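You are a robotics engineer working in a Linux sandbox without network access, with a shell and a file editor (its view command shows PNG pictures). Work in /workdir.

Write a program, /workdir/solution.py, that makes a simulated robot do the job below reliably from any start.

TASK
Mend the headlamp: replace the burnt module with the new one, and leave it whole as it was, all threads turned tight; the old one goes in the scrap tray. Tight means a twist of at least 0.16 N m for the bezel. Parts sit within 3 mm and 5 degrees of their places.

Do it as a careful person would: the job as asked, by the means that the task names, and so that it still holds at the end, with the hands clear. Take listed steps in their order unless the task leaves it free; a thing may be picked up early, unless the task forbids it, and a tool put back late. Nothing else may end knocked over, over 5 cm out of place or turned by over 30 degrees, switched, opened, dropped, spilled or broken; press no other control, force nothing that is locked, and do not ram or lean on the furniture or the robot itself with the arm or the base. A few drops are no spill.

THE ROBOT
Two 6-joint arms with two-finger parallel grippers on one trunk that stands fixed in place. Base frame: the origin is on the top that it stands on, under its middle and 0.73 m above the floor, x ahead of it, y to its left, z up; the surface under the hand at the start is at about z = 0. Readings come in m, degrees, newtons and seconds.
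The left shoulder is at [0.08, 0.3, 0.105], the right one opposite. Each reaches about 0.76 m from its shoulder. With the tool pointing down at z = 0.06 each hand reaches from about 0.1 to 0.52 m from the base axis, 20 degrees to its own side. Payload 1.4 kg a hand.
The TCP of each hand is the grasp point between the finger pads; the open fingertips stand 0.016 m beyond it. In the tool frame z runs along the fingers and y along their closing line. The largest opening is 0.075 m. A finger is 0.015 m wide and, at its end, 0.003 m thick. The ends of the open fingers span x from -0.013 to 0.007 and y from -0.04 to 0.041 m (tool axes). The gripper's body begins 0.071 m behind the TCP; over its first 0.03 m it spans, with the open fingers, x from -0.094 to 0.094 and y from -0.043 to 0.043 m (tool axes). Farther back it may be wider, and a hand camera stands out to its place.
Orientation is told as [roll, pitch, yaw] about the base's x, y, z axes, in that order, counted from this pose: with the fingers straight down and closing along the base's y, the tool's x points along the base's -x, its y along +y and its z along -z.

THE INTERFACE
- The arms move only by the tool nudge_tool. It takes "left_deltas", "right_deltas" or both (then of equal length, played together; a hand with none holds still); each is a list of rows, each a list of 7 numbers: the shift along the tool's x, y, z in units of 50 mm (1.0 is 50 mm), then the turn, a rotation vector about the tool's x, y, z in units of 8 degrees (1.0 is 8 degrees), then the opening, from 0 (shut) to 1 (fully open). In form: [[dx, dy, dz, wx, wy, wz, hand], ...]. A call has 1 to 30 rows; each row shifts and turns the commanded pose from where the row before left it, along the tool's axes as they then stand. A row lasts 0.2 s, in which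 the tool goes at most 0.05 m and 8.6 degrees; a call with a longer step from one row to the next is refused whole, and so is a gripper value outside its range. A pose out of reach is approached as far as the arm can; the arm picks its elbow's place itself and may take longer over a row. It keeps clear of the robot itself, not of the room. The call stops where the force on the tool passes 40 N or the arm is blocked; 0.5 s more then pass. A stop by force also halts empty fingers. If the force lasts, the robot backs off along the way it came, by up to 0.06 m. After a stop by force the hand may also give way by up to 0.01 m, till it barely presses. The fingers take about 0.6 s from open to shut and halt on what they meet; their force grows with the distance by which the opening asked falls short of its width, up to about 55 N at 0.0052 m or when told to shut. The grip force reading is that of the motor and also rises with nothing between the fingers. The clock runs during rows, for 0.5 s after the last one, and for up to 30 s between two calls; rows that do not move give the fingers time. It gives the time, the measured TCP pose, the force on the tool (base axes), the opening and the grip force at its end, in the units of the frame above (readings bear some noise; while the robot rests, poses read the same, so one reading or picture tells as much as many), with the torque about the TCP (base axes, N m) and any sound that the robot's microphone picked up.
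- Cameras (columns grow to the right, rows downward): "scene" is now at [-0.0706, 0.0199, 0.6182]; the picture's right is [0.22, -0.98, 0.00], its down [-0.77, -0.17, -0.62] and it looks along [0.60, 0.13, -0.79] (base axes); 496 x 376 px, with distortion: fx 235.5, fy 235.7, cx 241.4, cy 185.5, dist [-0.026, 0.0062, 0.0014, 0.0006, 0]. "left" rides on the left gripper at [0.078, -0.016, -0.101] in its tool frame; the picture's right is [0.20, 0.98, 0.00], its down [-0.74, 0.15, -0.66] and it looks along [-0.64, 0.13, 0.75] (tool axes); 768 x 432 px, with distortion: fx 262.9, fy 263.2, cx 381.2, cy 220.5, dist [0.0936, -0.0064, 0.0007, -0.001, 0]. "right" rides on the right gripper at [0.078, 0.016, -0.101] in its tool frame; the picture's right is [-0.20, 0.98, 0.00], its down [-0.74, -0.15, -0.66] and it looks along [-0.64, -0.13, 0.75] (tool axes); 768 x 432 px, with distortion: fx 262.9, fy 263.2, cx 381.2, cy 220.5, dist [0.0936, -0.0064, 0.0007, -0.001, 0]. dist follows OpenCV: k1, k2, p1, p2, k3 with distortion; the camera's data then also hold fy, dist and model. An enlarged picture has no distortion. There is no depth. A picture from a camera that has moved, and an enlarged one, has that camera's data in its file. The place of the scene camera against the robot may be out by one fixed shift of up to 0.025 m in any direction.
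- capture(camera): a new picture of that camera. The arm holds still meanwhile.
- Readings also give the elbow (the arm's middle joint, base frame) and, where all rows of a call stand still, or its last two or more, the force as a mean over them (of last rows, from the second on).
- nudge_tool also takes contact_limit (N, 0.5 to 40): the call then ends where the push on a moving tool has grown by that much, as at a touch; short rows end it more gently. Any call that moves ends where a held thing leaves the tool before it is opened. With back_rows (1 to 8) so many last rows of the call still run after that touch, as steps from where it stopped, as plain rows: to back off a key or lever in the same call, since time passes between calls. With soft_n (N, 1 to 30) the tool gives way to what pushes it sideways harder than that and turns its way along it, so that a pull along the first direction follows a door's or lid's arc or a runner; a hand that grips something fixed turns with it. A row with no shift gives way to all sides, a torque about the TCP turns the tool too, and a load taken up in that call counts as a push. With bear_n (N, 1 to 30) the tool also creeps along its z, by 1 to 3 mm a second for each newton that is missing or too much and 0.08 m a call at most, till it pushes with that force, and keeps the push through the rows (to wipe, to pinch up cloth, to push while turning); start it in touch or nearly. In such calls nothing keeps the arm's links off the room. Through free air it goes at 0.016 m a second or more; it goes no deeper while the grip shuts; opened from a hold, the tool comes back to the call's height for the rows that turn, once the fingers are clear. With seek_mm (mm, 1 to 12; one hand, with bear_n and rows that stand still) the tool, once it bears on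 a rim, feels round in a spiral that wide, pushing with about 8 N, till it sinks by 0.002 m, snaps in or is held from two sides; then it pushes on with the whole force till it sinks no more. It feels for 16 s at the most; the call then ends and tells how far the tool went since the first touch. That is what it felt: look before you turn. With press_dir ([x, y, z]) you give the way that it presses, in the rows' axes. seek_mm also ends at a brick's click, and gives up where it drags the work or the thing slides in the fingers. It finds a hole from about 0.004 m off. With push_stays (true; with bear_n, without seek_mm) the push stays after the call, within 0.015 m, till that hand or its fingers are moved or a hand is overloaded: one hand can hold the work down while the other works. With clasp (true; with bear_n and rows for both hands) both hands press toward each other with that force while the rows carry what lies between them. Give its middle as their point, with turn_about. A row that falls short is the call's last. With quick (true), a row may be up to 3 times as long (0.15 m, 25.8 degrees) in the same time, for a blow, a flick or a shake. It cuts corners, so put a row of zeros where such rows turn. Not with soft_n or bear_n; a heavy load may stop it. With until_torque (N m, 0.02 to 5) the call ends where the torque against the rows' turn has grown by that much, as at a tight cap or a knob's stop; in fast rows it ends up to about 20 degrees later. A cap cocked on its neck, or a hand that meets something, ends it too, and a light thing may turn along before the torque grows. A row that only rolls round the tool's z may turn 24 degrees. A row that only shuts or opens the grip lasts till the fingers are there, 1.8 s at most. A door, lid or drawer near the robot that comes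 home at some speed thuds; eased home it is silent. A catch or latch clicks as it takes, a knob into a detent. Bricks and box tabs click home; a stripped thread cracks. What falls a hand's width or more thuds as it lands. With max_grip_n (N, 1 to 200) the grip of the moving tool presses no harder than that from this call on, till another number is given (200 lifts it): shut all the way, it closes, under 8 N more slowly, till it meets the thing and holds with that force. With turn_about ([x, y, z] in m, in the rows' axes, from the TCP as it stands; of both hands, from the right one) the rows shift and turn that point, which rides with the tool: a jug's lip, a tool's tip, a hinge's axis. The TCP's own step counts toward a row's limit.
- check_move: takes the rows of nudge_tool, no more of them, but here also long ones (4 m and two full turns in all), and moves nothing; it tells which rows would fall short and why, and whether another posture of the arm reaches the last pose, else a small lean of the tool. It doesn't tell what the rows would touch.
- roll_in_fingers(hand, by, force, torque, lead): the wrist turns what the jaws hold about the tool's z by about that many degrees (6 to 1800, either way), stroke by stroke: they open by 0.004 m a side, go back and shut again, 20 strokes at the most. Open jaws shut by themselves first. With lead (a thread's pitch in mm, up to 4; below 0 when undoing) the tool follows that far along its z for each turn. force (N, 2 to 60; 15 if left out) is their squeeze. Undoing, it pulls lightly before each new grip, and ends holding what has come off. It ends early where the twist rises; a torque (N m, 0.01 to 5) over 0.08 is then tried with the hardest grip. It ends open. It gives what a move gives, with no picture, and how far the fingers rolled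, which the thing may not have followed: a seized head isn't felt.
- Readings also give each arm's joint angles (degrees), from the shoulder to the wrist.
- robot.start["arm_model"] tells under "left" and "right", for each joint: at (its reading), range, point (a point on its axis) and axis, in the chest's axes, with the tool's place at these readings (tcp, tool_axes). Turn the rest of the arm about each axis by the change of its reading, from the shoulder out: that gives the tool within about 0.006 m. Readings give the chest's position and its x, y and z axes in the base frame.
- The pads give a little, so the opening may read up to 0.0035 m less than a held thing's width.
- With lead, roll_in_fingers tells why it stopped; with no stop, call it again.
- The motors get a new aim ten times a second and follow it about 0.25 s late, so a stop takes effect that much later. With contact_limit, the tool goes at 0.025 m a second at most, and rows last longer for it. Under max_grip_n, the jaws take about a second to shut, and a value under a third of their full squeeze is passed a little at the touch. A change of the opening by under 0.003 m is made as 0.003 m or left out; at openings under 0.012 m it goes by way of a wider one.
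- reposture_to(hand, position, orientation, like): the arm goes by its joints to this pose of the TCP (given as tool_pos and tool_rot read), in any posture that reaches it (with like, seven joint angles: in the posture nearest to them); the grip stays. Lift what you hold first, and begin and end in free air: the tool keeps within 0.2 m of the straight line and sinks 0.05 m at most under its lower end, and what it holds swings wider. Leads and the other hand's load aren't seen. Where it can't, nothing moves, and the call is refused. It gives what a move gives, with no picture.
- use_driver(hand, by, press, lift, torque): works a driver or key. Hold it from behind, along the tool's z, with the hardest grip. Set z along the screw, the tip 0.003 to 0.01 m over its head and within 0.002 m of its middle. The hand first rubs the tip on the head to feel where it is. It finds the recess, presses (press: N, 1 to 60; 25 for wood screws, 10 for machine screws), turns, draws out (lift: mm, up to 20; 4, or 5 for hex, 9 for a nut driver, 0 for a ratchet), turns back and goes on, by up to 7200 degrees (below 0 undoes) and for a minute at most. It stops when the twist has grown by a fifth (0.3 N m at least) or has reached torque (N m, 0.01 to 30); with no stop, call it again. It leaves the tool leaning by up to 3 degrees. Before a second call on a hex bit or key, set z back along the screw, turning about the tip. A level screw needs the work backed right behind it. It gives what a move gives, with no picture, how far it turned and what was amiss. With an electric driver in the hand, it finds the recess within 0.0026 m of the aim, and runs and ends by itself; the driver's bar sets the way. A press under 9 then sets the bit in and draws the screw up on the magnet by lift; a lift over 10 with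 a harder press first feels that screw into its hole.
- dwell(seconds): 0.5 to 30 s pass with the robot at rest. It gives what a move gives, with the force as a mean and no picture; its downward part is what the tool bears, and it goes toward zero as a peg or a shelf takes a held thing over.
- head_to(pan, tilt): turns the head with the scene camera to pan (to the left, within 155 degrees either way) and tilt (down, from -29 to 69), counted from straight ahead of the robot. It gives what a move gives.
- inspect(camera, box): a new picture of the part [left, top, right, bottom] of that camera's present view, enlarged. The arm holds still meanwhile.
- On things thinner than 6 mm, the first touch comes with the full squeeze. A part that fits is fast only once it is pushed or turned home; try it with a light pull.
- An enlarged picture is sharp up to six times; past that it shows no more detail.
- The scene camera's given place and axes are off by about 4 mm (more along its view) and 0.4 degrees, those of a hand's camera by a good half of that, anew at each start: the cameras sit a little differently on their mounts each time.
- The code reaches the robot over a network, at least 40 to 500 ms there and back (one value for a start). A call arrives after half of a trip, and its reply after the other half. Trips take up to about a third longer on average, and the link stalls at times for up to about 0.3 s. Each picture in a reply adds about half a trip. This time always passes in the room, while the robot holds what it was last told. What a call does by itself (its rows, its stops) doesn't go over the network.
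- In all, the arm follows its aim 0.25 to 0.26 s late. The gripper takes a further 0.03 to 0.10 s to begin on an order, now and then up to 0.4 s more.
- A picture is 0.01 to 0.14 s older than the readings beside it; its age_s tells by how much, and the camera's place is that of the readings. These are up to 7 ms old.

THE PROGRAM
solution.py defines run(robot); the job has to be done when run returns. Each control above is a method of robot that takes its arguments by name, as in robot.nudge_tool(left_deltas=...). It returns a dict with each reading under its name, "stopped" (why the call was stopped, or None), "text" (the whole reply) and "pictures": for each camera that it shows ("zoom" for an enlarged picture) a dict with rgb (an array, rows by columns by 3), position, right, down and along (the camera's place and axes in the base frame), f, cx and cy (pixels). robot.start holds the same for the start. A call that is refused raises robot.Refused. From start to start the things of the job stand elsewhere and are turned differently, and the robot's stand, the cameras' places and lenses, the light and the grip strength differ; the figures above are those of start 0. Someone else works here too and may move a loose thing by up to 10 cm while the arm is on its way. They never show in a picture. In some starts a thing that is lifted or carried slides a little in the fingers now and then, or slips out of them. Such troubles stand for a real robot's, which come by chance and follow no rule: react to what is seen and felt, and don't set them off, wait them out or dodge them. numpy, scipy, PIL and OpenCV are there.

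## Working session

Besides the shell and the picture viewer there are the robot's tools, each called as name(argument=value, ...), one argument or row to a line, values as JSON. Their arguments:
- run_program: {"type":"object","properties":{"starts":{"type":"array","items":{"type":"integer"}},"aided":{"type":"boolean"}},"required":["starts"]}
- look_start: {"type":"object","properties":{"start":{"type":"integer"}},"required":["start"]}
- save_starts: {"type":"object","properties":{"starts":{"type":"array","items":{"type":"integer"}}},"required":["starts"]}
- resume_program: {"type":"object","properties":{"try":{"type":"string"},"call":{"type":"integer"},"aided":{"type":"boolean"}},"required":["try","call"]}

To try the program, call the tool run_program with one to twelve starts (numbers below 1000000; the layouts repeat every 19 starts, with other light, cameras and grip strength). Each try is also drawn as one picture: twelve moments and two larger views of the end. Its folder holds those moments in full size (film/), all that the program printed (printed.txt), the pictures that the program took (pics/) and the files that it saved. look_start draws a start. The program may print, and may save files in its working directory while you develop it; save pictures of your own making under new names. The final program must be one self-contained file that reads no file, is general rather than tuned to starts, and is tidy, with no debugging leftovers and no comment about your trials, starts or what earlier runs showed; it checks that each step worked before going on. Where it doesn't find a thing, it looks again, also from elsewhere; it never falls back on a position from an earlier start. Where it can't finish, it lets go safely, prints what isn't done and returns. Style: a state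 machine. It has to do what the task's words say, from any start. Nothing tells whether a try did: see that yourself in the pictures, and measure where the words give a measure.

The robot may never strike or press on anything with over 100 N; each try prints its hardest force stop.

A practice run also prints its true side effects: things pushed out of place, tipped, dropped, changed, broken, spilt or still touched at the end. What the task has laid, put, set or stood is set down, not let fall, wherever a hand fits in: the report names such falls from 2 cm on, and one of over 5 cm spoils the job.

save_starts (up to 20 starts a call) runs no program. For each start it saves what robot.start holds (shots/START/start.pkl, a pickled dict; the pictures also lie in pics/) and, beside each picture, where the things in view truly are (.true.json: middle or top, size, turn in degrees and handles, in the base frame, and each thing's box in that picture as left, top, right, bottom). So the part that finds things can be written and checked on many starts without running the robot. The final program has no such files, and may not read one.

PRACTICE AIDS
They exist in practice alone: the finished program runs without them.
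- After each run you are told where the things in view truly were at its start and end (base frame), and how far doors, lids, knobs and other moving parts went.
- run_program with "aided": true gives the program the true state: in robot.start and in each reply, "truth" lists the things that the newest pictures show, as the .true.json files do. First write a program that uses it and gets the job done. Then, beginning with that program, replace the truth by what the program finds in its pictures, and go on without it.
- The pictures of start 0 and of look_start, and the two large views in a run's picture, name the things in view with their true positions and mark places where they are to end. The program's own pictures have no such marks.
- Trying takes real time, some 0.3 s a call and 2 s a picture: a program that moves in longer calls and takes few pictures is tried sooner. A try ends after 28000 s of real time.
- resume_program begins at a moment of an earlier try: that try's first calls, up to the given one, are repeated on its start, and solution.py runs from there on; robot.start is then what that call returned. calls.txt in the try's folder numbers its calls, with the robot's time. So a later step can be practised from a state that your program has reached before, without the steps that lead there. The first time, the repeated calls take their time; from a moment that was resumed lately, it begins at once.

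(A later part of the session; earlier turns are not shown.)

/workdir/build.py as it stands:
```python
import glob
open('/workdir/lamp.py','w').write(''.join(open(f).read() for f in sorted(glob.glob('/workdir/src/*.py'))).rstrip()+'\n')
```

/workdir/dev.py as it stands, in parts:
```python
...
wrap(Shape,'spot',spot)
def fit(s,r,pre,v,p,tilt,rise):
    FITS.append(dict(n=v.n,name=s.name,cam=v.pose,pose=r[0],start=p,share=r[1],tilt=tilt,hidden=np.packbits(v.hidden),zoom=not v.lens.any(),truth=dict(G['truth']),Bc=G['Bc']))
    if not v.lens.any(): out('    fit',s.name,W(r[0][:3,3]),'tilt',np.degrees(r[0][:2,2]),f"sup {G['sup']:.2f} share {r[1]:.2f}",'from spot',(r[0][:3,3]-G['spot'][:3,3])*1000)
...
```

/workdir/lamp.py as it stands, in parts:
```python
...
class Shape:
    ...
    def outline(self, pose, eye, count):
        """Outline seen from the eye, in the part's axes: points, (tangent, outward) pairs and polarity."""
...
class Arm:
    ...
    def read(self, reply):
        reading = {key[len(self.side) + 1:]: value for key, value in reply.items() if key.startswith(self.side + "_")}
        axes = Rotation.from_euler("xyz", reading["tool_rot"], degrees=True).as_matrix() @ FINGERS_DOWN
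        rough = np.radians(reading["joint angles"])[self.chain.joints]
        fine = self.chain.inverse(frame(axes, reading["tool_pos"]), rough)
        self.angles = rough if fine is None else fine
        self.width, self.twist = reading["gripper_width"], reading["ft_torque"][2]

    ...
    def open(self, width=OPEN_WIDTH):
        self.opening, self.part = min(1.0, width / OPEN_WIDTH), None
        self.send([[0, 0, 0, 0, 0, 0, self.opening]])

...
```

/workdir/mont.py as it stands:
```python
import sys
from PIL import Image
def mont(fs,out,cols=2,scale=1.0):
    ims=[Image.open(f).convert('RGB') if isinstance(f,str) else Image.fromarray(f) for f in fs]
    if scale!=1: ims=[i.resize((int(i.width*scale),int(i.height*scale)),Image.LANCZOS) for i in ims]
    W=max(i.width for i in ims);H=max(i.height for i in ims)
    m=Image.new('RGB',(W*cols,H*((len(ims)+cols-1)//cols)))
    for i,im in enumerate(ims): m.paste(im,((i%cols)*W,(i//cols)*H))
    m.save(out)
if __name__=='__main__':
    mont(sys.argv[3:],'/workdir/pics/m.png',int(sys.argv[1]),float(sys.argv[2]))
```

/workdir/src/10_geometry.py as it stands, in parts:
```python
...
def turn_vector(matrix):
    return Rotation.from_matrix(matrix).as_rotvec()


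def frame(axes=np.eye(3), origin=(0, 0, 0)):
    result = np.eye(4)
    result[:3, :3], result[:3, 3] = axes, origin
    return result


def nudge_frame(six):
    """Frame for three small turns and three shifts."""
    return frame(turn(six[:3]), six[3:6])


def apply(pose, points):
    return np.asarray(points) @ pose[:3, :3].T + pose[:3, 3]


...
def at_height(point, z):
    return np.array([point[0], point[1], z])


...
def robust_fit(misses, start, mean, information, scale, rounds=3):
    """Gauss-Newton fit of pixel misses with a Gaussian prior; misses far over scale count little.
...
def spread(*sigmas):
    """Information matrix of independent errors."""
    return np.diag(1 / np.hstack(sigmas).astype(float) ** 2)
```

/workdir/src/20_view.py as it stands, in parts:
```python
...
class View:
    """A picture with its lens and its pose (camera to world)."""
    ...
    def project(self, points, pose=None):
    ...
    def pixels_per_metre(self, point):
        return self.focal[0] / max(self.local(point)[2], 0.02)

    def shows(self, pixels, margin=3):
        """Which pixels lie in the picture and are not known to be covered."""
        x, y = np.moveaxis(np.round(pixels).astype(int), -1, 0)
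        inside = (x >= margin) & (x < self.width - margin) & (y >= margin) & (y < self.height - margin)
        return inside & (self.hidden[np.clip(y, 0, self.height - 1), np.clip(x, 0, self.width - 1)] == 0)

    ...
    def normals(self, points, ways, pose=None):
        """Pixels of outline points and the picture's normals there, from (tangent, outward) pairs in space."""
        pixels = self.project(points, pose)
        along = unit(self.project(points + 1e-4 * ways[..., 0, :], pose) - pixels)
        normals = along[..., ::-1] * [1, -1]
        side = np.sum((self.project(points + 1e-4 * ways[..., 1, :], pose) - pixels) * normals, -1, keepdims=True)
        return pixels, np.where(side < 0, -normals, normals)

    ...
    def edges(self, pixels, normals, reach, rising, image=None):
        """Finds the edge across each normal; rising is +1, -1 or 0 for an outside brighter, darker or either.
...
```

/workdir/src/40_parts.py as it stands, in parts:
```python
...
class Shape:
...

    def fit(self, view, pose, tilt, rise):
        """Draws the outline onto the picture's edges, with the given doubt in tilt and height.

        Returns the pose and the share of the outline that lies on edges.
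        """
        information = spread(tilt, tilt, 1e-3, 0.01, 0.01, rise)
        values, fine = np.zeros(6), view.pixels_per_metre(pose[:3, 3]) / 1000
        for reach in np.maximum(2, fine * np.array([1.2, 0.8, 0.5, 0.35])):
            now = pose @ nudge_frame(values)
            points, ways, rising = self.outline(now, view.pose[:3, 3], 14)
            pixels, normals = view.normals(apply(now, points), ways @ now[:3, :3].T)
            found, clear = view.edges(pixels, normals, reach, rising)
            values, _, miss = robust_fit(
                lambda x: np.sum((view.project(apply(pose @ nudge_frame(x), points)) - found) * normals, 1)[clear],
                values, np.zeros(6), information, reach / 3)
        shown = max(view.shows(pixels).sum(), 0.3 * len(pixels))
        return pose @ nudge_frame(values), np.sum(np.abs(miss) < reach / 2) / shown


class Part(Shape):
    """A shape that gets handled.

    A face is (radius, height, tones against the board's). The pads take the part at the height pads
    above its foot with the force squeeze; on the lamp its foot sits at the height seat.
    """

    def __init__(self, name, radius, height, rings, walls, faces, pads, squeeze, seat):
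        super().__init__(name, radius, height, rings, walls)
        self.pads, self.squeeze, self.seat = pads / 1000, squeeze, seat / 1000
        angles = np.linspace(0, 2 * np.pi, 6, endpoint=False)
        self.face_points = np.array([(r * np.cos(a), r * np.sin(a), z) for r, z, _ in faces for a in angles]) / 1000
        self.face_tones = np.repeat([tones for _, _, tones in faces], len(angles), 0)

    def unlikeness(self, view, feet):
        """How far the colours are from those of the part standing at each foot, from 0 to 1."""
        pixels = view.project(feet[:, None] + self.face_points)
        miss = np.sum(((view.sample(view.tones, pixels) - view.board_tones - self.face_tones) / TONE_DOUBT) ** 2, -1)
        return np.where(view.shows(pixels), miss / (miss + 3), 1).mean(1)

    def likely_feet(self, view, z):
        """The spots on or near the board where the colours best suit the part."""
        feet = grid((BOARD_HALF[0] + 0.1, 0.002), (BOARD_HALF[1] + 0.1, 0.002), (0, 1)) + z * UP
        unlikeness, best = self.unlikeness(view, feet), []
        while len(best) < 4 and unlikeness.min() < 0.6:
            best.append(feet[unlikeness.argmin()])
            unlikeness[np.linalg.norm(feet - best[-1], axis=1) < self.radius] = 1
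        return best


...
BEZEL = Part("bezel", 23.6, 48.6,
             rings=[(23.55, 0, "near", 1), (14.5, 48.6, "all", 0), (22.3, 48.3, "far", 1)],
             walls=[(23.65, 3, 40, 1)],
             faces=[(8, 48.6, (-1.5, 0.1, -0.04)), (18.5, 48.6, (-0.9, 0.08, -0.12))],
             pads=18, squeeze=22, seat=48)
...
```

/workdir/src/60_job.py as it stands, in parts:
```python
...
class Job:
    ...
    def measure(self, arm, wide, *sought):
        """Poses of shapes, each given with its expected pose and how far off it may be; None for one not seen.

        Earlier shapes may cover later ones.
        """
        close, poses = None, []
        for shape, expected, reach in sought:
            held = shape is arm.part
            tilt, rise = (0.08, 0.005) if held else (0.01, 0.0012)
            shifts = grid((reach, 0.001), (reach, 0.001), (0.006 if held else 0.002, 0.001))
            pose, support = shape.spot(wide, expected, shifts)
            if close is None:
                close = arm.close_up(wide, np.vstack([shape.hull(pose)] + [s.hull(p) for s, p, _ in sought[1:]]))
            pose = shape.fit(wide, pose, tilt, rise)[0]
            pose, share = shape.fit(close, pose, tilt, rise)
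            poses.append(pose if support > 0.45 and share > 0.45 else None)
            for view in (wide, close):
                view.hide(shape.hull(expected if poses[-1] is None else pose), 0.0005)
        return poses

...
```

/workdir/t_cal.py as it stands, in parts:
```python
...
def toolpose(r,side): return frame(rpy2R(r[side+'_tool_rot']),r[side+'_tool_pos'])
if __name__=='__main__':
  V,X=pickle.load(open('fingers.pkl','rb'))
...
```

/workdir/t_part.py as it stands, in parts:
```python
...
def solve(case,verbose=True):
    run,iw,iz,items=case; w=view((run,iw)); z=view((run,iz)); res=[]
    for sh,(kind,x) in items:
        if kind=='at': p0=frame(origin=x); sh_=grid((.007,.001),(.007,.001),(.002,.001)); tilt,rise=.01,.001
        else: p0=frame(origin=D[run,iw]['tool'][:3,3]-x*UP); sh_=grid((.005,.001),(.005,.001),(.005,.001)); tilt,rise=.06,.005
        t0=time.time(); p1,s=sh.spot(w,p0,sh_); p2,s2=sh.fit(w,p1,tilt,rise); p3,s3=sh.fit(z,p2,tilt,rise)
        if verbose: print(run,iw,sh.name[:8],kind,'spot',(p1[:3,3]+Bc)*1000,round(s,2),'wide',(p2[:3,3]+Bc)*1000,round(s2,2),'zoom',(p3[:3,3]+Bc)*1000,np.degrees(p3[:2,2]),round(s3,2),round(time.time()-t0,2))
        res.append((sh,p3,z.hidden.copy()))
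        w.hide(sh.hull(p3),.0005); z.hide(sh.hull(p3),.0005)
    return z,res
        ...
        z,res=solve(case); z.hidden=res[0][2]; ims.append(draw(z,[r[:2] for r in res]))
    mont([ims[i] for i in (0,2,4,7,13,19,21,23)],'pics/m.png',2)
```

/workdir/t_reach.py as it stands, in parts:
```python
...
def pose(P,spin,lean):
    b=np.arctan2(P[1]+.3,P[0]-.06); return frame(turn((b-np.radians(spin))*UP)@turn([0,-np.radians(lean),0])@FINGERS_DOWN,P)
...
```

```bash
cd /workdir; cat > vf.py <<'E'
"""python3 vf.py run n1 n2 ... : draws the fits of these calls"""
from t_cal import *
import sys,os,lamp
SH={s.name:s for s in vars(lamp).values() if isinstance(s,Shape)}
def load(run):
    calls=[l.split() for l in open(f'/workdir/runs/{run}/calls.txt')]; ns=[int(c[0]) for c in calls if c[-1] in('capture','inspect')]
    fs=sorted((f for f in glob.glob(f'/workdir/runs/{run}/pics/*.png') if not os.path.basename(f).startswith('000')),key=lambda f:int(os.path.basename(f).split('_')[0]))
    return dict(zip(ns[len(ns)-len(fs):],fs))
def pic(f):
    p=json.load(open(f[:-4]+'.json')); p['rgb']=cv2.imread(f)[...,::-1]; return p
def view(files,F):
    v=View(pic(files[F['n']])); v.pose=F['cam']; v.hidden=np.unpackbits(F['hidden'])[:v.hidden.size].reshape(v.hidden.shape).copy(); return v
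def draw(v,sh,pose,im=None):
    im=np.clip(v.rgb*(1-.25*v.hidden[...,None]),0,255).astype(np.uint8).copy() if im is None else im
    pts,ways,r=sh.outline(pose,v.pose[:3,3],8); px,n=v.normals(apply(pose,pts),ways@pose[:3,:3].T); f,cl=v.edges(px,n,3,r)
    for p,g,c,s in zip(px,f,cl,v.shows(px)):
        m=np.linalg.norm(p-g)
        if s: cv2.circle(im,tuple(np.round(p*16).astype(int)),16,(0,255,0) if c and m<1 else (255,255,0) if c else (255,0,0),-1,cv2.LINE_AA,4)
    return im
if __name__=='__main__':
    ims=[]
    for a in sys.argv[1:]:
        if '_' in a: run=a; files=load(run); Fs=pickle.load(open(f'runs/{run}/fits.pkl','rb')); continue
        n=int(a); im=None
        for F in Fs:
            if F['n']==n: im=draw(view(files,F),SH[F['name']],F['pose'],im)
        ims.append(pic(files[n])['rgb'].copy() if im is None else im)
    mont(ims,'pics/m.png',2)
E
python3 vf.py 019_start6 9 10 17 18; cat runs/019_start6/pics/022_zoom.json
```

```text
{"position": [0.195, -0.1686, 0.2708], "right": [-0.4463, 0.8943, 0.0308], "down": [0.6824, 0.3178, 0.6583], "along": [0.579, 0.3148, -0.7521], "f": 1453.8, "cx": 103.3, "cy": 272.5, "age_s": 0.033}
```

View /workdir/pics/m.png

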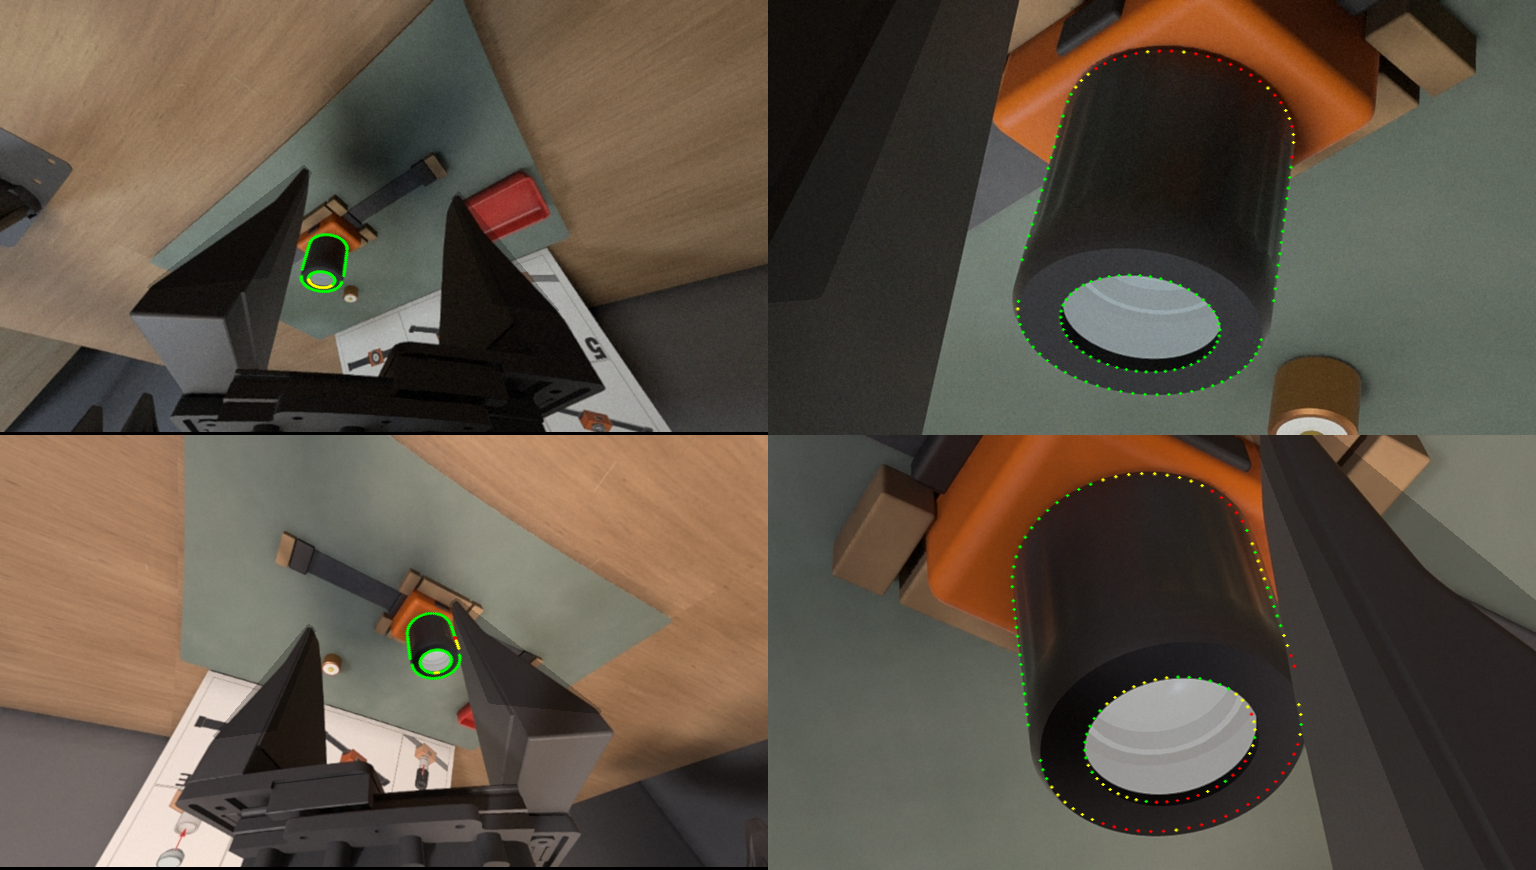

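```bash
cd /workdir; python3 - <<'E'
s=open('src/40_parts.py').read()
i=s.index('    def fit('); j=s.index('class Part')
s=s[:i]+'''    def fit(self, view, pose, expected, tilt, rise):
        """Draws the outline from the pose onto the edges; tilt and height may be off the expected by about so much.

        Returns the new pose and the share of the outline that lies on edges.
        """
        information = spread(tilt, tilt, 1e-3, 0.05, 0.05, rise)
        start = np.linalg.inv(expected) @ pose
        values = np.r_[turn_vector(start[:3, :3]), start[:3, 3]]
        for reach in np.maximum(2, view.pixels_per_metre(pose[:3, 3]) / 1000 * np.array([1.4, 1.1, 0.8, 0.5, 0.3])):
            pose = expected @ nudge_frame(values)
            points, ways, rising = self.outline(pose, view.pose[:3, 3], 14)
            pixels, normals = view.normals(apply(pose, points), ways @ pose[:3, :3].T)
            found, clear = view.edges(pixels, normals, reach, rising)
            values, _, miss = robust_fit(
                lambda x: np.sum((view.project(apply(expected @ nudge_frame(x), points)) - found) * normals, 1)[clear],
                values, np.zeros(6), information, reach / 2.5)
        shown = max(view.shows(pixels).sum(), 0.3 * len(pixels))
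        return expected @ nudge_frame(values), np.sum(np.abs(miss) < reach / 2) / shown


'''+s[j:]
s=s.replace('''rings=[(23.55, 0, "near", 1), (14.5, 48.6, "all", 0), (22.3, 48.3, "far", 1)],''','''rings=[(23.55, 0, "near", 1), (14.5, 48.6, "near", 0), (14.5, 48.6, "far", 1), (22.3, 48.3, "far", 1)],''')
open('src/40_parts.py','w').write(s)
s=open('src/60_job.py').read()
s=s.replace("shape.fit(wide, pose, tilt","shape.fit(wide, pose, expected, tilt").replace("shape.fit(close, pose, tilt","shape.fit(close, pose, expected, tilt")
open('src/60_job.py','w').write(s)
s=open('dev.py').read()
s=s.replace("def fit(s,r,pre,v,p,tilt,rise):","def fit(s,r,pre,v,p,ex,tilt,rise):").replace("start=p,","start=p,expected=ex,rise=rise,")
open('dev.py','w').write(s)
s=open('t_part.py').read()
s=s.replace("sh.fit(w,p1,tilt","sh.fit(w,p1,p0,tilt").replace("sh.fit(z,p2,tilt","sh.fit(z,p2,p0,tilt")
open('t_part.py','w').write(s)
E
python3 build.py; python3 - <<'E'
from vf import *
files=load('019_start6'); Fs=pickle.load(open('runs/019_start6/fits.pkl','rb'))
for w,z in (Fs[:2],Fs[2:]):
    ex=frame(origin=at_height(w['start'][:3,3],.0435)); p,s=BEZEL.fit(view(files,w),w['start'],ex,.01,.0012); print((p[:3,3]+w['Bc'])*1000,s); p,s=BEZEL.fit(view(files,z),p,ex,.01,.0012); print((p[:3,3]+w['Bc'])*1000,s)
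E
python3 t_part.py | cut -c1-20,52-
```

```text
[320.89 -52.07  41.83] 0.7272727272727273
[319.73 -48.41  44.32] 0.7024793388429752
[320.32 -48.7   42.05] 0.569672131147541
[320.54 -48.97  42.97] 0.8483606557377049
009 23 reflecto at s[320.57 -49.84  54.99] 0.9 zoom [320.51 -49.42  54.76] [ 0.4  -0.09] 0.91 0.07
009 23 neck at spot .42 -50.34  42.91] 0.76 zoom [320.26 -49.76  42.93] [-0.21  0.11] 0.99 0.04
009 27 reflecto at s[320.28 -48.9   55.43] 0.81 zoom [321.43 -47.63  55.12] [-0.05 -0.19] 0.72 0.06
009 27 neck at spot .03 -49.13  43.09] 0.81 zoom [320.63 -48.33  42.98] [0.13 0.11] 0.95 0.04
011 10 reflecto held71 wide [238.73 -54.03  13.62] 0.94 zoom [239.55 -53.37  12.4 ] [-0.27 -0.17] 1.0 0.05
011 16 reflecto at s[239.3  -53.9   12.49] 0.86 zoom [239.63 -53.42  11.88] [-0.03 -0.03] 0.95 0.05
011 22 burnt mo at s[321.66 -49.01  42.84] 0.48 zoom [321.66 -48.76  43.13] [ 0.01 -0.  ] 0.25 0.05
011 22 neck at spot .97 -49.97  42.88] 0.84 zoom [319.99 -49.74  43.04] [-0.18  0.08] 0.98 0.04
014 4 burnt mo held  wide [321.55 -47.8   39.92] 0.52 zoom [319.73 -48.57  43.08] [-0.47 -0.41] 0.63 0.05
014 4 neck at spot [88 -49.65  42.94] 0.86 zoom [319.8  -49.3   42.94] [-0.17  0.08] 0.95 0.03
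014 8 burnt mo held 4 wide [322.79 -46.49  56.51] 0.69 zoom [321.75 -47.02  58.81] [-0.83 -0.59] 0.89 0.05
014 8 neck at spot [6  -49.58  42.93] 0.75 zoom [319.79 -49.4   43.01] [-0.3   0.06] 0.95 0.04
014 11 burnt mo held72 wide [322.57 -46.22  83.16] 0.74 zoom [321.63 -46.6   85.04] [-0.88 -0.62] 0.99 0.05
014 11 neck at spot .36 -49.33  42.76] 0.65 zoom [319.66 -49.11  42.94] [-0.3  -0.03] 0.9 0.03
014 16 burnt mo held64 wide [321.26 -46.89  58.22] 0.66 zoom [320.37 -47.36  60.26] [-0.61 -0.58] 0.89 0.05
014 16 neck at spot .47 -49.08  43.03] 0.69 zoom [319.76 -48.89  42.76] [-0.33  0.06] 0.96 0.04
014 24 burnt mo held61 wide [320.09 -48.94  58.24] 0.64 zoom [319.2  -49.34  60.28] [-0.62 -0.47] 0.88 0.05
014 24 neck at spot .79 -49.1   42.93] 0.77 zoom [319.75 -48.73  42.72] [-0.32  0.09] 0.95 0.03
014 32 burnt mo held64 wide [321.64 -46.44  57.3 ] 0.69 zoom [320.69 -46.97  59.5 ] [-0.73 -0.5 ] 0.91 0.05
014 32 neck at spot .37 -49.35  42.96] 0.71 zoom [319.68 -49.16  42.78] [-0.35  0.07] 0.95 0.04
014 48 burnt mo held56 wide [324.68 -46.9   57.35] 0.52 zoom [324.15 -46.85  58.61] [-1.65 -4.17] 0.62 0.05
014 48 neck at spot .42 -49.25  42.9 ] 0.75 zoom [319.67 -49.02  42.88] [-0.31  0.05] 0.96 0.04
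015 6 reflecto at sp239.29 -53.14  12.25] 0.88 zoom [239.8  -52.4   12.13] [-0.32 -0.22] 0.98 0.05
015 14 reflecto held8 wide [320.34 -47.1   77.32] 0.98 zoom [320.74 -46.76  76.98] [0.04 0.09] 0.99 0.05
015 14 neck at spot .99 -49.46  42.99] 0.81 zoom [319.78 -49.08  42.74] [-0.27  0.09] 0.96 0.04
015 20 reflecto held81 wide [320.3  -48.24  71.62] 0.98 zoom [320.82 -47.77  71.03] [-0.07  0.15] 0.99 0.05
015 20 neck at spot .04 -49.46  43.  ] 0.78 zoom [319.76 -49.14  42.92] [-0.28  0.11] 0.96 0.04
015 28 reflecto held8 wide [316.71 -51.45  71.63] 0.97 zoom [317.05 -51.03  71.1 ] [0.05 0.17] 0.97 0.05
015 28 neck at spot .87 -49.46  43.  ] 0.92 zoom [319.75 -49.08  42.82] [-0.13  0.17] 0.98 0.03
015 44 reflecto held8 wide [319.53 -47.36  73.64] 0.98 zoom [319.96 -46.92  73.11] [-0.07 -0.08] 0.97 0.05
015 44 neck at spot .88 -49.47  42.98] 0.84 zoom [319.69 -49.1   42.73] [-0.27  0.09] 0.98 0.03
015 76 reflecto at s[320.38 -49.02  54.58] 0.91 zoom [320.47 -48.82  54.06] [-0.09  0.22] 0.96 0.05
015 76 neck at spot .52 -48.97  43.02] 0.8 zoom [319.61 -48.64  42.91] [-0.32  0.03] 0.91 0.03
015 80 bezel at spot[ 250.52 -168.37   10.79] 0.83 zoom [ 250.15 -168.35   11.85] [0.02 0.14] 0.86 0.05
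015 84 bezel at spot[ 250.3  -168.18   11.7 ] 0.83 zoom [ 249.99 -168.16   12.3 ] [0.07 0.16] 0.84 0.05
015 89 bezel held sp74 wide [ 252.49 -166.74   95.38] 0.9 zoom [ 252.15 -166.73   96.05] [-0.4  -0.15] 0.89 0.05
015 93 bezel held spwide [319.02 -47.43  92.44] 0.96 zoom [318.73 -47.78  93.29] [0.13 0.18] 0.87 0.06
015 93 neck at spot .34 -52.87  42.99] 0.36 zoom [321.21 -52.71  42.87] [ 0.01 -0.05] 0.22 0.03
008 10 bezel at spot[320.17 -49.22  42.69] 0.83 zoom [320.17 -49.22  42.69] [-0.7 -0.3] 0.84 0.05
008 17 bezel at spot[318.06 -47.92  44.74] 0.54 zoom [318.06 -47.92  44.74] [-0.33 -0.17] 0.54 0.06
008 26 bezel at spot[315.99 -47.55  44.52] 0.41 zoom [315.99 -47.56  44.53] [-0.23  0.04] 0.42 0.07
008 35 bezel at spot7.26 -48.3   45.27] 0.49 zoom [317.26 -48.3   45.27] [-0.23  0.02] 0.49 0.06
016 4 bezel held spoide [318.59 -49.07  79.15] 0.84 zoom [318.59 -49.07  79.15] [0.06 0.29] 0.84 0.07
```

run_program(
  starts=[6],
  aided=true,
)

```text
start 6: the program ran to its end; ended at 466 s after 312 calls; force stops 0; side effects: lamp bezel is still touched; picture: runs/020_start6/film.png
truly, at the start (base frame, m): new module middle [0.434, -0.12, 0.023], turned -35.0 degrees; lens middle [0.32, -0.05, 0.08], turned -90.0 degrees; bezel middle [0.32, -0.05, 0.067], turned -90.0 degrees; scrap tray top [0.415, 0.135, 0.016], turned -90.0 degrees; scrap tray middle [0.415, 0.135, 0.022], turned -90.0 degrees; headlamp board middle [0.365, -0.05, 0.012], turned -90.0 degrees; headlamp body middle [0.319, -0.05, 0.031], turned -90.0 degrees; headlamp leaflet middle [0.633, -0.05, 0.133], turned -90.0 degrees
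truly, at the end (base frame, m): new module middle [0.319, -0.05, 0.054], turned -76.0 degrees; reflector middle [0.319, -0.049, 0.067], turned -91.0 degrees; lens middle [0.318, -0.049, 0.08], turned -89.0 degrees; bezel middle [0.308, -0.383, 0.142], turned 24.0 degrees; burnt module middle [0.423, 0.132, 0.027], turned -121.0 degrees; scrap tray top [0.415, 0.135, 0.016], turned -90.0 degrees; scrap tray middle [0.415, 0.135, 0.022], turned -90.0 degrees; headlamp body middle [0.319, -0.05, 0.031], turned -89.0 degrees; headlamp board middle [0.365, -0.05, 0.012], turned -90.0 degrees
Trying to put back the bezel: the bezel does not go onto its seat.
```

```bash
cd /workdir; grep -v "look True" runs/020_start6/dbg.txt | cut -c1-150 | sed -n '20,135p'
```

```text
[18 28s]   find_tray 0 [418.0 137.2  16.0]
[18 28s]   find new module 17 [ 435.5 -120.5   12.0]
[18 28s] ===== UNSCREW
[19 33s] move r foot [320.2 -50.3  88.5] tilt 0.5 spin 100 err [-0.2 -1.0 -3.1] F [1.5, 1.1, 1.3] tw 0.02 w 0.075
[20 33s] open r foot [320.2 -50.3  88.4] tilt 0.5 spin 100 err [-0.2 -1.0 -3.2] F [1.0, -0.2, 0.5] tw -0.01 w 0.075 0.1
[22 33s]     fit bezel [319.4 -48.9  43.1] tilt [-0.2 -0.0] sup 0.62 share 0.73 from spot [ 0.9  0.2 -0.9]
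[23 35s] move r foot [319.6 -49.8  87.1] tilt 0.1 spin 100 err [ 0.1 -0.9 -1.5] F [3.7, 2.2, 1.0] tw 0.05 w 0.075
[24 36s] move r foot [320.0 -49.1  43.0] tilt 0.1 spin 100 err [ 0.6 -0.1 -0.1] F [0.5, -0.6, 1.4] tw -0.01 w 0.075
[25 37s] move r foot [319.8 -49.2  43.2] tilt 0.1 spin 100 err [ 0.5 -0.2  0.1] F [-0.3, -0.7, -0.1] tw 0.02 w 0.075
[26 40s] settle r foot [319.6 -49.4  41.5] tilt 0.3 spin 100 err [ 0.3 -0.4 -1.6] F [0.9, -0.1, 0.0] tw 0.01 w 0.075
[28 40s]     fit bezel [320.0 -50.6  43.1] tilt [-0.1  0.2] sup 0.68 share 0.70 from spot [ 0.6 -0.7 -1.0]
[29 43s] settle r foot [319.9 -50.7  41.9] tilt 0.1 spin 100 err [-0.1 -0.0 -1.2] F [-1.8, 0.0, -1.0] tw 0.0 w 0.075
[31 43s]     fit bezel [319.9 -50.7  43.0] tilt [-0.2  0.2] sup 0.68 share 0.72 from spot [-0.1 -0.1 -0.1]
[32 46s]       TRUTH bezel [319.0 -50.0  43.0] tilt 0 yaw -90.0
[32 46s]       TRUTH headlamp body [318.0 -50.0  12.0] tilt 0 yaw -90.0
[32 46s] close r foot [319.4 -50.5  42.1] tilt 0.2 spin 100 err [-0.2 -0.1 -0.9] F [1.0, 0.1, 0.0] tw -0.02 w 0.0456 25.9
[33 52s]       TRUTH bezel [320.0 -50.0  44.0] tilt 0 yaw 103.0
[33 52s]       TRUTH headlamp body [319.0 -50.0  12.0] tilt 0 yaw -89.0
[34 53s] move r foot [319.7 -48.8  44.8] tilt 0.6 spin -100 err [-0.1  1.7  0.9] F [1.5, 3.0, -0.1] tw -0.12 w 0.0452
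[35 54s] open r foot [319.8 -48.7  44.6] tilt 0.5 spin -100 err [-0.1  1.8  0.7] F [1.5, 1.2, 0.3] tw -0.05 w 0.075 0.1
[37 61s] move r foot [320.7 -49.8  43.5] tilt 0.4 spin 100 err [0.6 0.8 0.5] F [2.8, 2.6, 0.8] tw 0.03 w 0.075
[38 64s] settle r foot [319.3 -51.2  44.1] tilt 0.0 spin 100 err [-0.6 -0.4  1.1] F [0.0, 1.2, 0.4] tw -0.01 w 0.075
[40 64s]     fit bezel [319.9 -50.9  43.8] tilt [-0.2  0.3] sup 0.69 share 0.63 from spot [ 0.0 -0.2 -0.2]
[41 66s] close r foot [318.9 -49.2  44.3] tilt 0.1 spin 100 err [-0.3  0.9  1.1] F [-0.6, -1.0, -0.2] tw -0.02 w 0.0457 25.6
[42 73s]       TRUTH lens [319.0 -50.0  72.0] tilt 1 yaw -89.0
[42 73s]       TRUTH bezel [319.0 -50.0  45.0] tilt 1 yaw -57.0
[42 73s]       TRUTH headlamp body [319.0 -50.0  12.0] tilt 1 yaw -89.0
[43 74s] move r foot [319.4 -48.9  47.1] tilt 0.6 spin -100 err [-0.6  1.7  2.5] F [-0.8, 1.1, 2.0] tw -0.1 w 0.0456
[44 75s]       TRUTH lens [319.0 -50.0  72.0] tilt 0 yaw -89.0
[44 75s]       TRUTH bezel [320.0 -50.0  45.0] tilt 0 yaw -50.0
[44 75s]       TRUTH headlamp body [319.0 -50.0  12.0] tilt 0 yaw -89.0
[44 75s] open r foot [319.2 -48.7  47.1] tilt 0.6 spin -100 err [-0.8  1.9  2.5] F [1.4, 1.4, 0.9] tw -0.03 w 0.0746 0.1
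[46 83s] move r foot [319.8 -50.1  43.9] tilt 0.4 spin 100 err [-0.3  0.7  0.1] F [2.4, 1.0, 0.5] tw 0.04 w 0.0746
[47 85s] settle r foot [320.5 -49.2  43.8] tilt 0.3 spin 100 err [ 0.4  1.6 -0.0] F [1.1, 0.3, -0.1] tw 0.03 w 0.0746
[49 85s]     fit bezel [319.9 -51.2  44.5] tilt [-0.1  0.6] sup 0.69 share 0.63 from spot [-0.0 -0.3 -0.3]
[50 88s] settle r foot [319.8 -51.4  44.4] tilt 0.1 spin 100 err [-0.0 -0.2 -0.1] F [1.0, 0.2, -0.3] tw 0.01 w 0.0746
[52 88s]     fit bezel [319.8 -50.8  44.8] tilt [-0.2  0.2] sup 0.68 share 0.60 from spot [-0.1  0.4  0.3]
[53 91s] close r foot [319.6 -51.1  44.3] tilt 0.1 spin 100 err [-0.1  0.1 -0.2] F [-1.3, 0.3, 0.2] tw -0.01 w 0.0459 25.5
[54 98s]       TRUTH lens [319.0 -50.0  72.0] tilt 1 yaw -89.0
[54 98s]       TRUTH bezel [319.0 -50.0  45.0] tilt 1 yaw 144.0
[54 98s]       TRUTH headlamp body [319.0 -50.0  12.0] tilt 1 yaw -89.0
[55 98s] move r foot [318.2 -47.8  47.0] tilt 0.9 spin -100 err [-1.5  2.6  1.4] F [1.4, 1.3, 1.4] tw -0.08 w 0.0459
[56 99s]       TRUTH lens [319.0 -50.0  72.0] tilt 0 yaw -89.0
[56 99s]       TRUTH bezel [320.0 -50.0  46.0] tilt 0 yaw 150.0
[56 99s]       TRUTH headlamp body [319.0 -50.0  12.0] tilt 0 yaw -89.0
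[56 99s] open r foot [318.3 -48.1  46.9] tilt 0.9 spin -100 err [-1.4  2.3  1.3] F [0.5, 1.0, 0.8] tw -0.05 w 0.075 0.1
[58 107s] move r foot [319.4 -50.9  44.2] tilt 0.1 spin 100 err [-0.4 -0.0 -0.6] F [3.8, 2.7, 0.7] tw 0.06 w 0.075
[59 109s] settle r foot [319.0 -51.3  45.1] tilt 0.1 spin 100 err [-0.8 -0.4  0.3] F [-1.1, -0.8, -0.9] tw 0.04 w 0.075
[61 109s]     fit bezel [319.9 -51.0  45.5] tilt [-0.1  0.4] sup 0.70 share 0.63 from spot [ 0.1 -0.2 -0.3]
[62 112s] close r foot [319.0 -50.2  45.5] tilt 0.1 spin 100 err [-1.0  0.4  0.5] F [0.6, -0.1, 0.3] tw 0.01 w 0.0461 31.5
[63 118s]       TRUTH bezel [320.0 -50.0  46.0] tilt 1 yaw -17.0
[64 119s]       TRUTH lens [319.0 -50.0  72.0] tilt 1 yaw -89.0
[64 119s]       TRUTH headlamp body [319.0 -50.0  12.0] tilt 1 yaw -89.0
[64 119s] move r foot [319.6 -48.5  48.0] tilt 0.8 spin -100 err [-0.1  2.1  1.7] F [1.8, 2.6, 1.1] tw -0.06 w 0.0459
[65 120s]       TRUTH lens [319.0 -50.0  72.0] tilt 0 yaw -89.0
[65 120s]       TRUTH bezel [320.0 -50.0  46.0] tilt 0 yaw -10.0
[65 120s]       TRUTH headlamp body [319.0 -50.0  12.0] tilt 0 yaw -89.0
[65 120s] open r foot [318.9 -50.1  46.9] tilt 0.5 spin -100 err [-0.9  0.6  0.6] F [0.6, 1.3, -0.2] tw -0.02 w 0.075 0.0
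[67 128s] move r foot [320.1 -49.9  46.0] tilt 0.2 spin 100 err [0.0 1.2 0.5] F [3.1, 1.3, 0.7] tw 0.03 w 0.075
[68 130s] settle r foot [320.1 -50.2  46.2] tilt 0.1 spin 100 err [0.1 0.9 0.7] F [-0.8, -0.8, -1.2] tw 0.01 w 0.075
[70 130s]     fit bezel [320.0 -51.1  46.2] tilt [-0.2  0.4] sup 0.69 share 0.65 from spot [ 0.1 -0.0 -0.3]
[71 133s] close r foot [319.8 -49.9  46.3] tilt 0.1 spin 100 err [0.0 1.0 0.8] F [-1.7, -0.2, -0.7] tw 0.02 w 0.0461 25.9
[72 140s]       TRUTH lens [318.0 -50.0  72.0] tilt 1 yaw -89.0
[72 140s]       TRUTH bezel [320.0 -50.0  47.0] tilt 1 yaw -177.0
[72 140s]       TRUTH headlamp body [319.0 -50.0  12.0] tilt 1 yaw -89.0
[73 140s]       TRUTH bezel [319.0 -50.0  47.0] tilt 1 yaw -171.0
[73 140s] move r foot [319.2 -48.3  48.9] tilt 0.8 spin -100 err [-0.7  2.4  1.9] F [2.1, 4.3, 2.5] tw -0.03 w 0.0461
[74 142s]       TRUTH lens [318.0 -50.0  72.0] tilt 0 yaw -89.0
[74 142s]       TRUTH bezel [320.0 -50.0  47.0] tilt 0 yaw -171.0
[74 142s]       TRUTH headlamp body [319.0 -50.0  12.0] tilt 0 yaw -89.0
[74 142s] open r foot [318.3 -47.7  48.9] tilt 0.8 spin -100 err [-1.6  2.9  1.9] F [1.1, 0.9, 0.0] tw 0.0 w 0.075 0.0
[76 150s] move r foot [321.0 -50.3  46.3] tilt 0.1 spin 100 err [1.0 0.8 0.1] F [1.8, 2.6, 0.7] tw -0.01 w 0.075
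[77 152s] settle r foot [320.2 -51.3  45.6] tilt 0.2 spin 100 err [ 0.2 -0.2 -0.6] F [-1.4, -0.7, -1.2] tw -0.07 w 0.075
[79 152s]     fit bezel [319.9 -51.0  47.0] tilt [-0.1  0.6] sup 0.66 share 0.65 from spot [-0.1  0.1 -0.2]
[80 155s] close r foot [320.4 -50.9  45.9] tilt 0.0 spin 100 err [ 0.3  0.0 -0.5] F [-1.9, 0.2, 0.6] tw 0.02 w 0.0461 26.3
[81 162s]       TRUTH lens [319.0 -50.0  72.0] tilt 0 yaw -89.0
[81 162s]       TRUTH bezel [320.0 -51.0  47.0] tilt 1 yaw 22.0
[82 162s]       TRUTH bezel [321.0 -51.0  47.0] tilt 1 yaw 29.0
[82 162s] move r foot [318.9 -47.6  48.4] tilt 0.8 spin -100 err [-0.8  3.0  0.5] F [-0.1, 1.6, -0.6] tw -0.04 w 0.0461
[83 164s]       TRUTH bezel [320.0 -50.0  48.0] tilt 0 yaw 29.0
[83 164s] open r foot [319.6 -48.9  48.3] tilt 0.7 spin -100 err [-0.2  1.8  0.5] F [0.5, 1.0, 0.5] tw -0.05 w 0.075 0.0
[83 164s] ===== PARK_BEZEL
[83 164s] PLAN bezel right lean 0 [60, 0]
[84 166s] move r foot [318.8 -48.6  94.1] tilt 0.4 spin -100 err [-0.6  0.2 -1.5] F [-0.1, -0.5, -0.7] tw -0.02 w 0.075
[85 171s] move r foot [319.7 -49.5  95.2] tilt 0.1 spin 60 err [-0.2  1.5 -0.4] F [2.2, 2.2, 0.7] tw 0.04 w 0.075
[86 172s] open r foot [319.7 -49.6  95.2] tilt 0.1 spin 60 err [-0.2  1.4 -0.4] F [2.4, 1.6, 0.0] tw -0.01 w 0.075 0.1
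[88 172s]     fit bezel [320.4 -50.5  47.4] tilt [-0.2  0.1] sup 0.75 share 0.73 from spot [-0.5  0.5  0.4]
[89 174s] move r foot [321.1 -49.4  94.4] tilt 0.2 spin 60 err [ 0.6  1.0 -0.3] F [-2.1, -2.0, -1.5] tw 0.02 w 0.075
[90 175s] move r foot [319.1 -49.4  46.2] tilt 0.1 spin 60 err [-1.2  1.1 -1.2] F [-1.8, -1.7, -0.3] tw 0.04 w 0.075
[91 178s] settle r foot [320.1 -49.9  47.1] tilt 0.0 spin 60 err [-0.3  0.5 -0.3] F [0.4, 2.1, 0.0] tw -0.02 w 0.075
[93 178s]     fit bezel [320.5 -50.2  47.8] tilt [-0.3  0.1] sup 0.72 share 0.67 from spot [0.1 0.2 0.4]
[94 181s]       TRUTH bezel [320.0 -51.0  47.0] tilt 0 yaw 28.0
[94 181s] close r foot [319.9 -50.3  47.5] tilt 0.1 spin 60 err [-0.4  0.5 -0.1] F [0.8, 1.2, -0.2] tw -0.01 w 0.0462 20.9
[95 183s]       TRUTH lens [320.0 -50.0  72.0] tilt 0 yaw -88.0
[95 183s]       TRUTH bezel [321.0 -50.0  93.0] tilt 0 yaw 28.0
[95 183s] move r foot [320.3 -50.5  92.4] tilt 0.2 spin 60 err [-0.1 -0.2 -2.6] F [-3.1, -1.4, -2.3] tw 0.01 w 0.0462
[96 183s]       TRUTH reflector [319.0 -50.0  55.0] tilt 0 yaw -89.0
[97 183s]     fit bezel [321.4 -49.9  93.0] tilt [-0.2 -0.3] sup 0.76 share 0.83 from spot [-0.8  0.9  1.4]
[98 184s]       TRUTH bezel [322.0 -50.0  95.0] tilt 0 yaw 28.0
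[98 184s] move r foot [321.2 -49.1  95.1] tilt 0.2 spin 60 err [-0.3  0.8  0.1] F [-1.5, -1.8, -0.9] tw 0.05 w 0.0462
[99 186s]       TRUTH bezel [ 243.0 -170.0   94.0] tilt 0 yaw 80.0
[99 186s] move r foot [ 244.4 -169.5   95.4] tilt 0.5 spin 0 err [ 0.2 -0.2  0.4] F [1.4, 1.9, 0.9] tw -0.01 w 0.0462
[100 188s]       TRUTH bezel [ 243.0 -170.0   23.0] tilt 0 yaw 80.0
[100 188s] move r foot [ 244.3 -168.7   24.1] tilt 0.3 spin 0 err [0.0 0.7 0.1] F [1.6, 0.6, 1.0] tw -0.02 w 0.0462
[102 188s]     fit bezel [ 242.4 -169.3   24.3] tilt [-0.1 -0.0] sup 0.70 share 0.72 from spot [-0.1 -0.1  0.2]
[103 189s]       TRUTH bezel [ 244.0 -170.0   18.0] tilt 0 yaw 80.0
[103 189s] move r foot [ 243.6 -169.1   18.6] tilt 0.1 spin 0 err [-0.4  0.4  0.6] F [0.9, -0.5, 1.6] tw -0.01 w 0.0462
[104 191s]       TRUTH bezel [ 245.0 -169.0   12.0] tilt 0 yaw 80.0
[104 191s] move r foot [ 244.4 -168.6   12.4] tilt 0.1 spin 0 err [0.2 0.9 1.9] F [-0.2, -0.2, 5.1] tw -0.04 w 0.0462
[105 192s] open r foot [ 243.8 -168.3   12.7] tilt 0.1 spin 0 err [-0.3  1.2  2.2] F [0.0, -0.3, -0.4] tw 0.01 w 0.0632 0.0
[106 194s] move r foot [ 243.7 -168.2   89.3] tilt 0.3 spin 0 err [-0.2  0.0  1.8] F [0.0, -0.1, -1.2] tw 0.01 w 0.0632
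[108 194s]     fit bezel [ 244.3 -168.8   12.6] tilt [0.1 0.2] sup 0.73 share 0.77 from spot [-0.8  0.7  1.6]
[108 194s] ===== PARK_OPTICS
[108 194s] PLAN reflector and lens right lean 0 [0, 0]
[109 197s] move r foot [320.5 -50.2  96.5] tilt 0.2 spin 0 err [-0.1 -1.1  2.6] F [-2.7, -2.0, -1.0] tw -0.03 w 0.0632
[110 198s] open r foot [320.7 -49.8  96.5] tilt 0.2 spin 0 err [ 0.1 -0.8  2.5] F [-2.1, -2.3, -1.6] tw -0.04 w 0.0632 0.0
```

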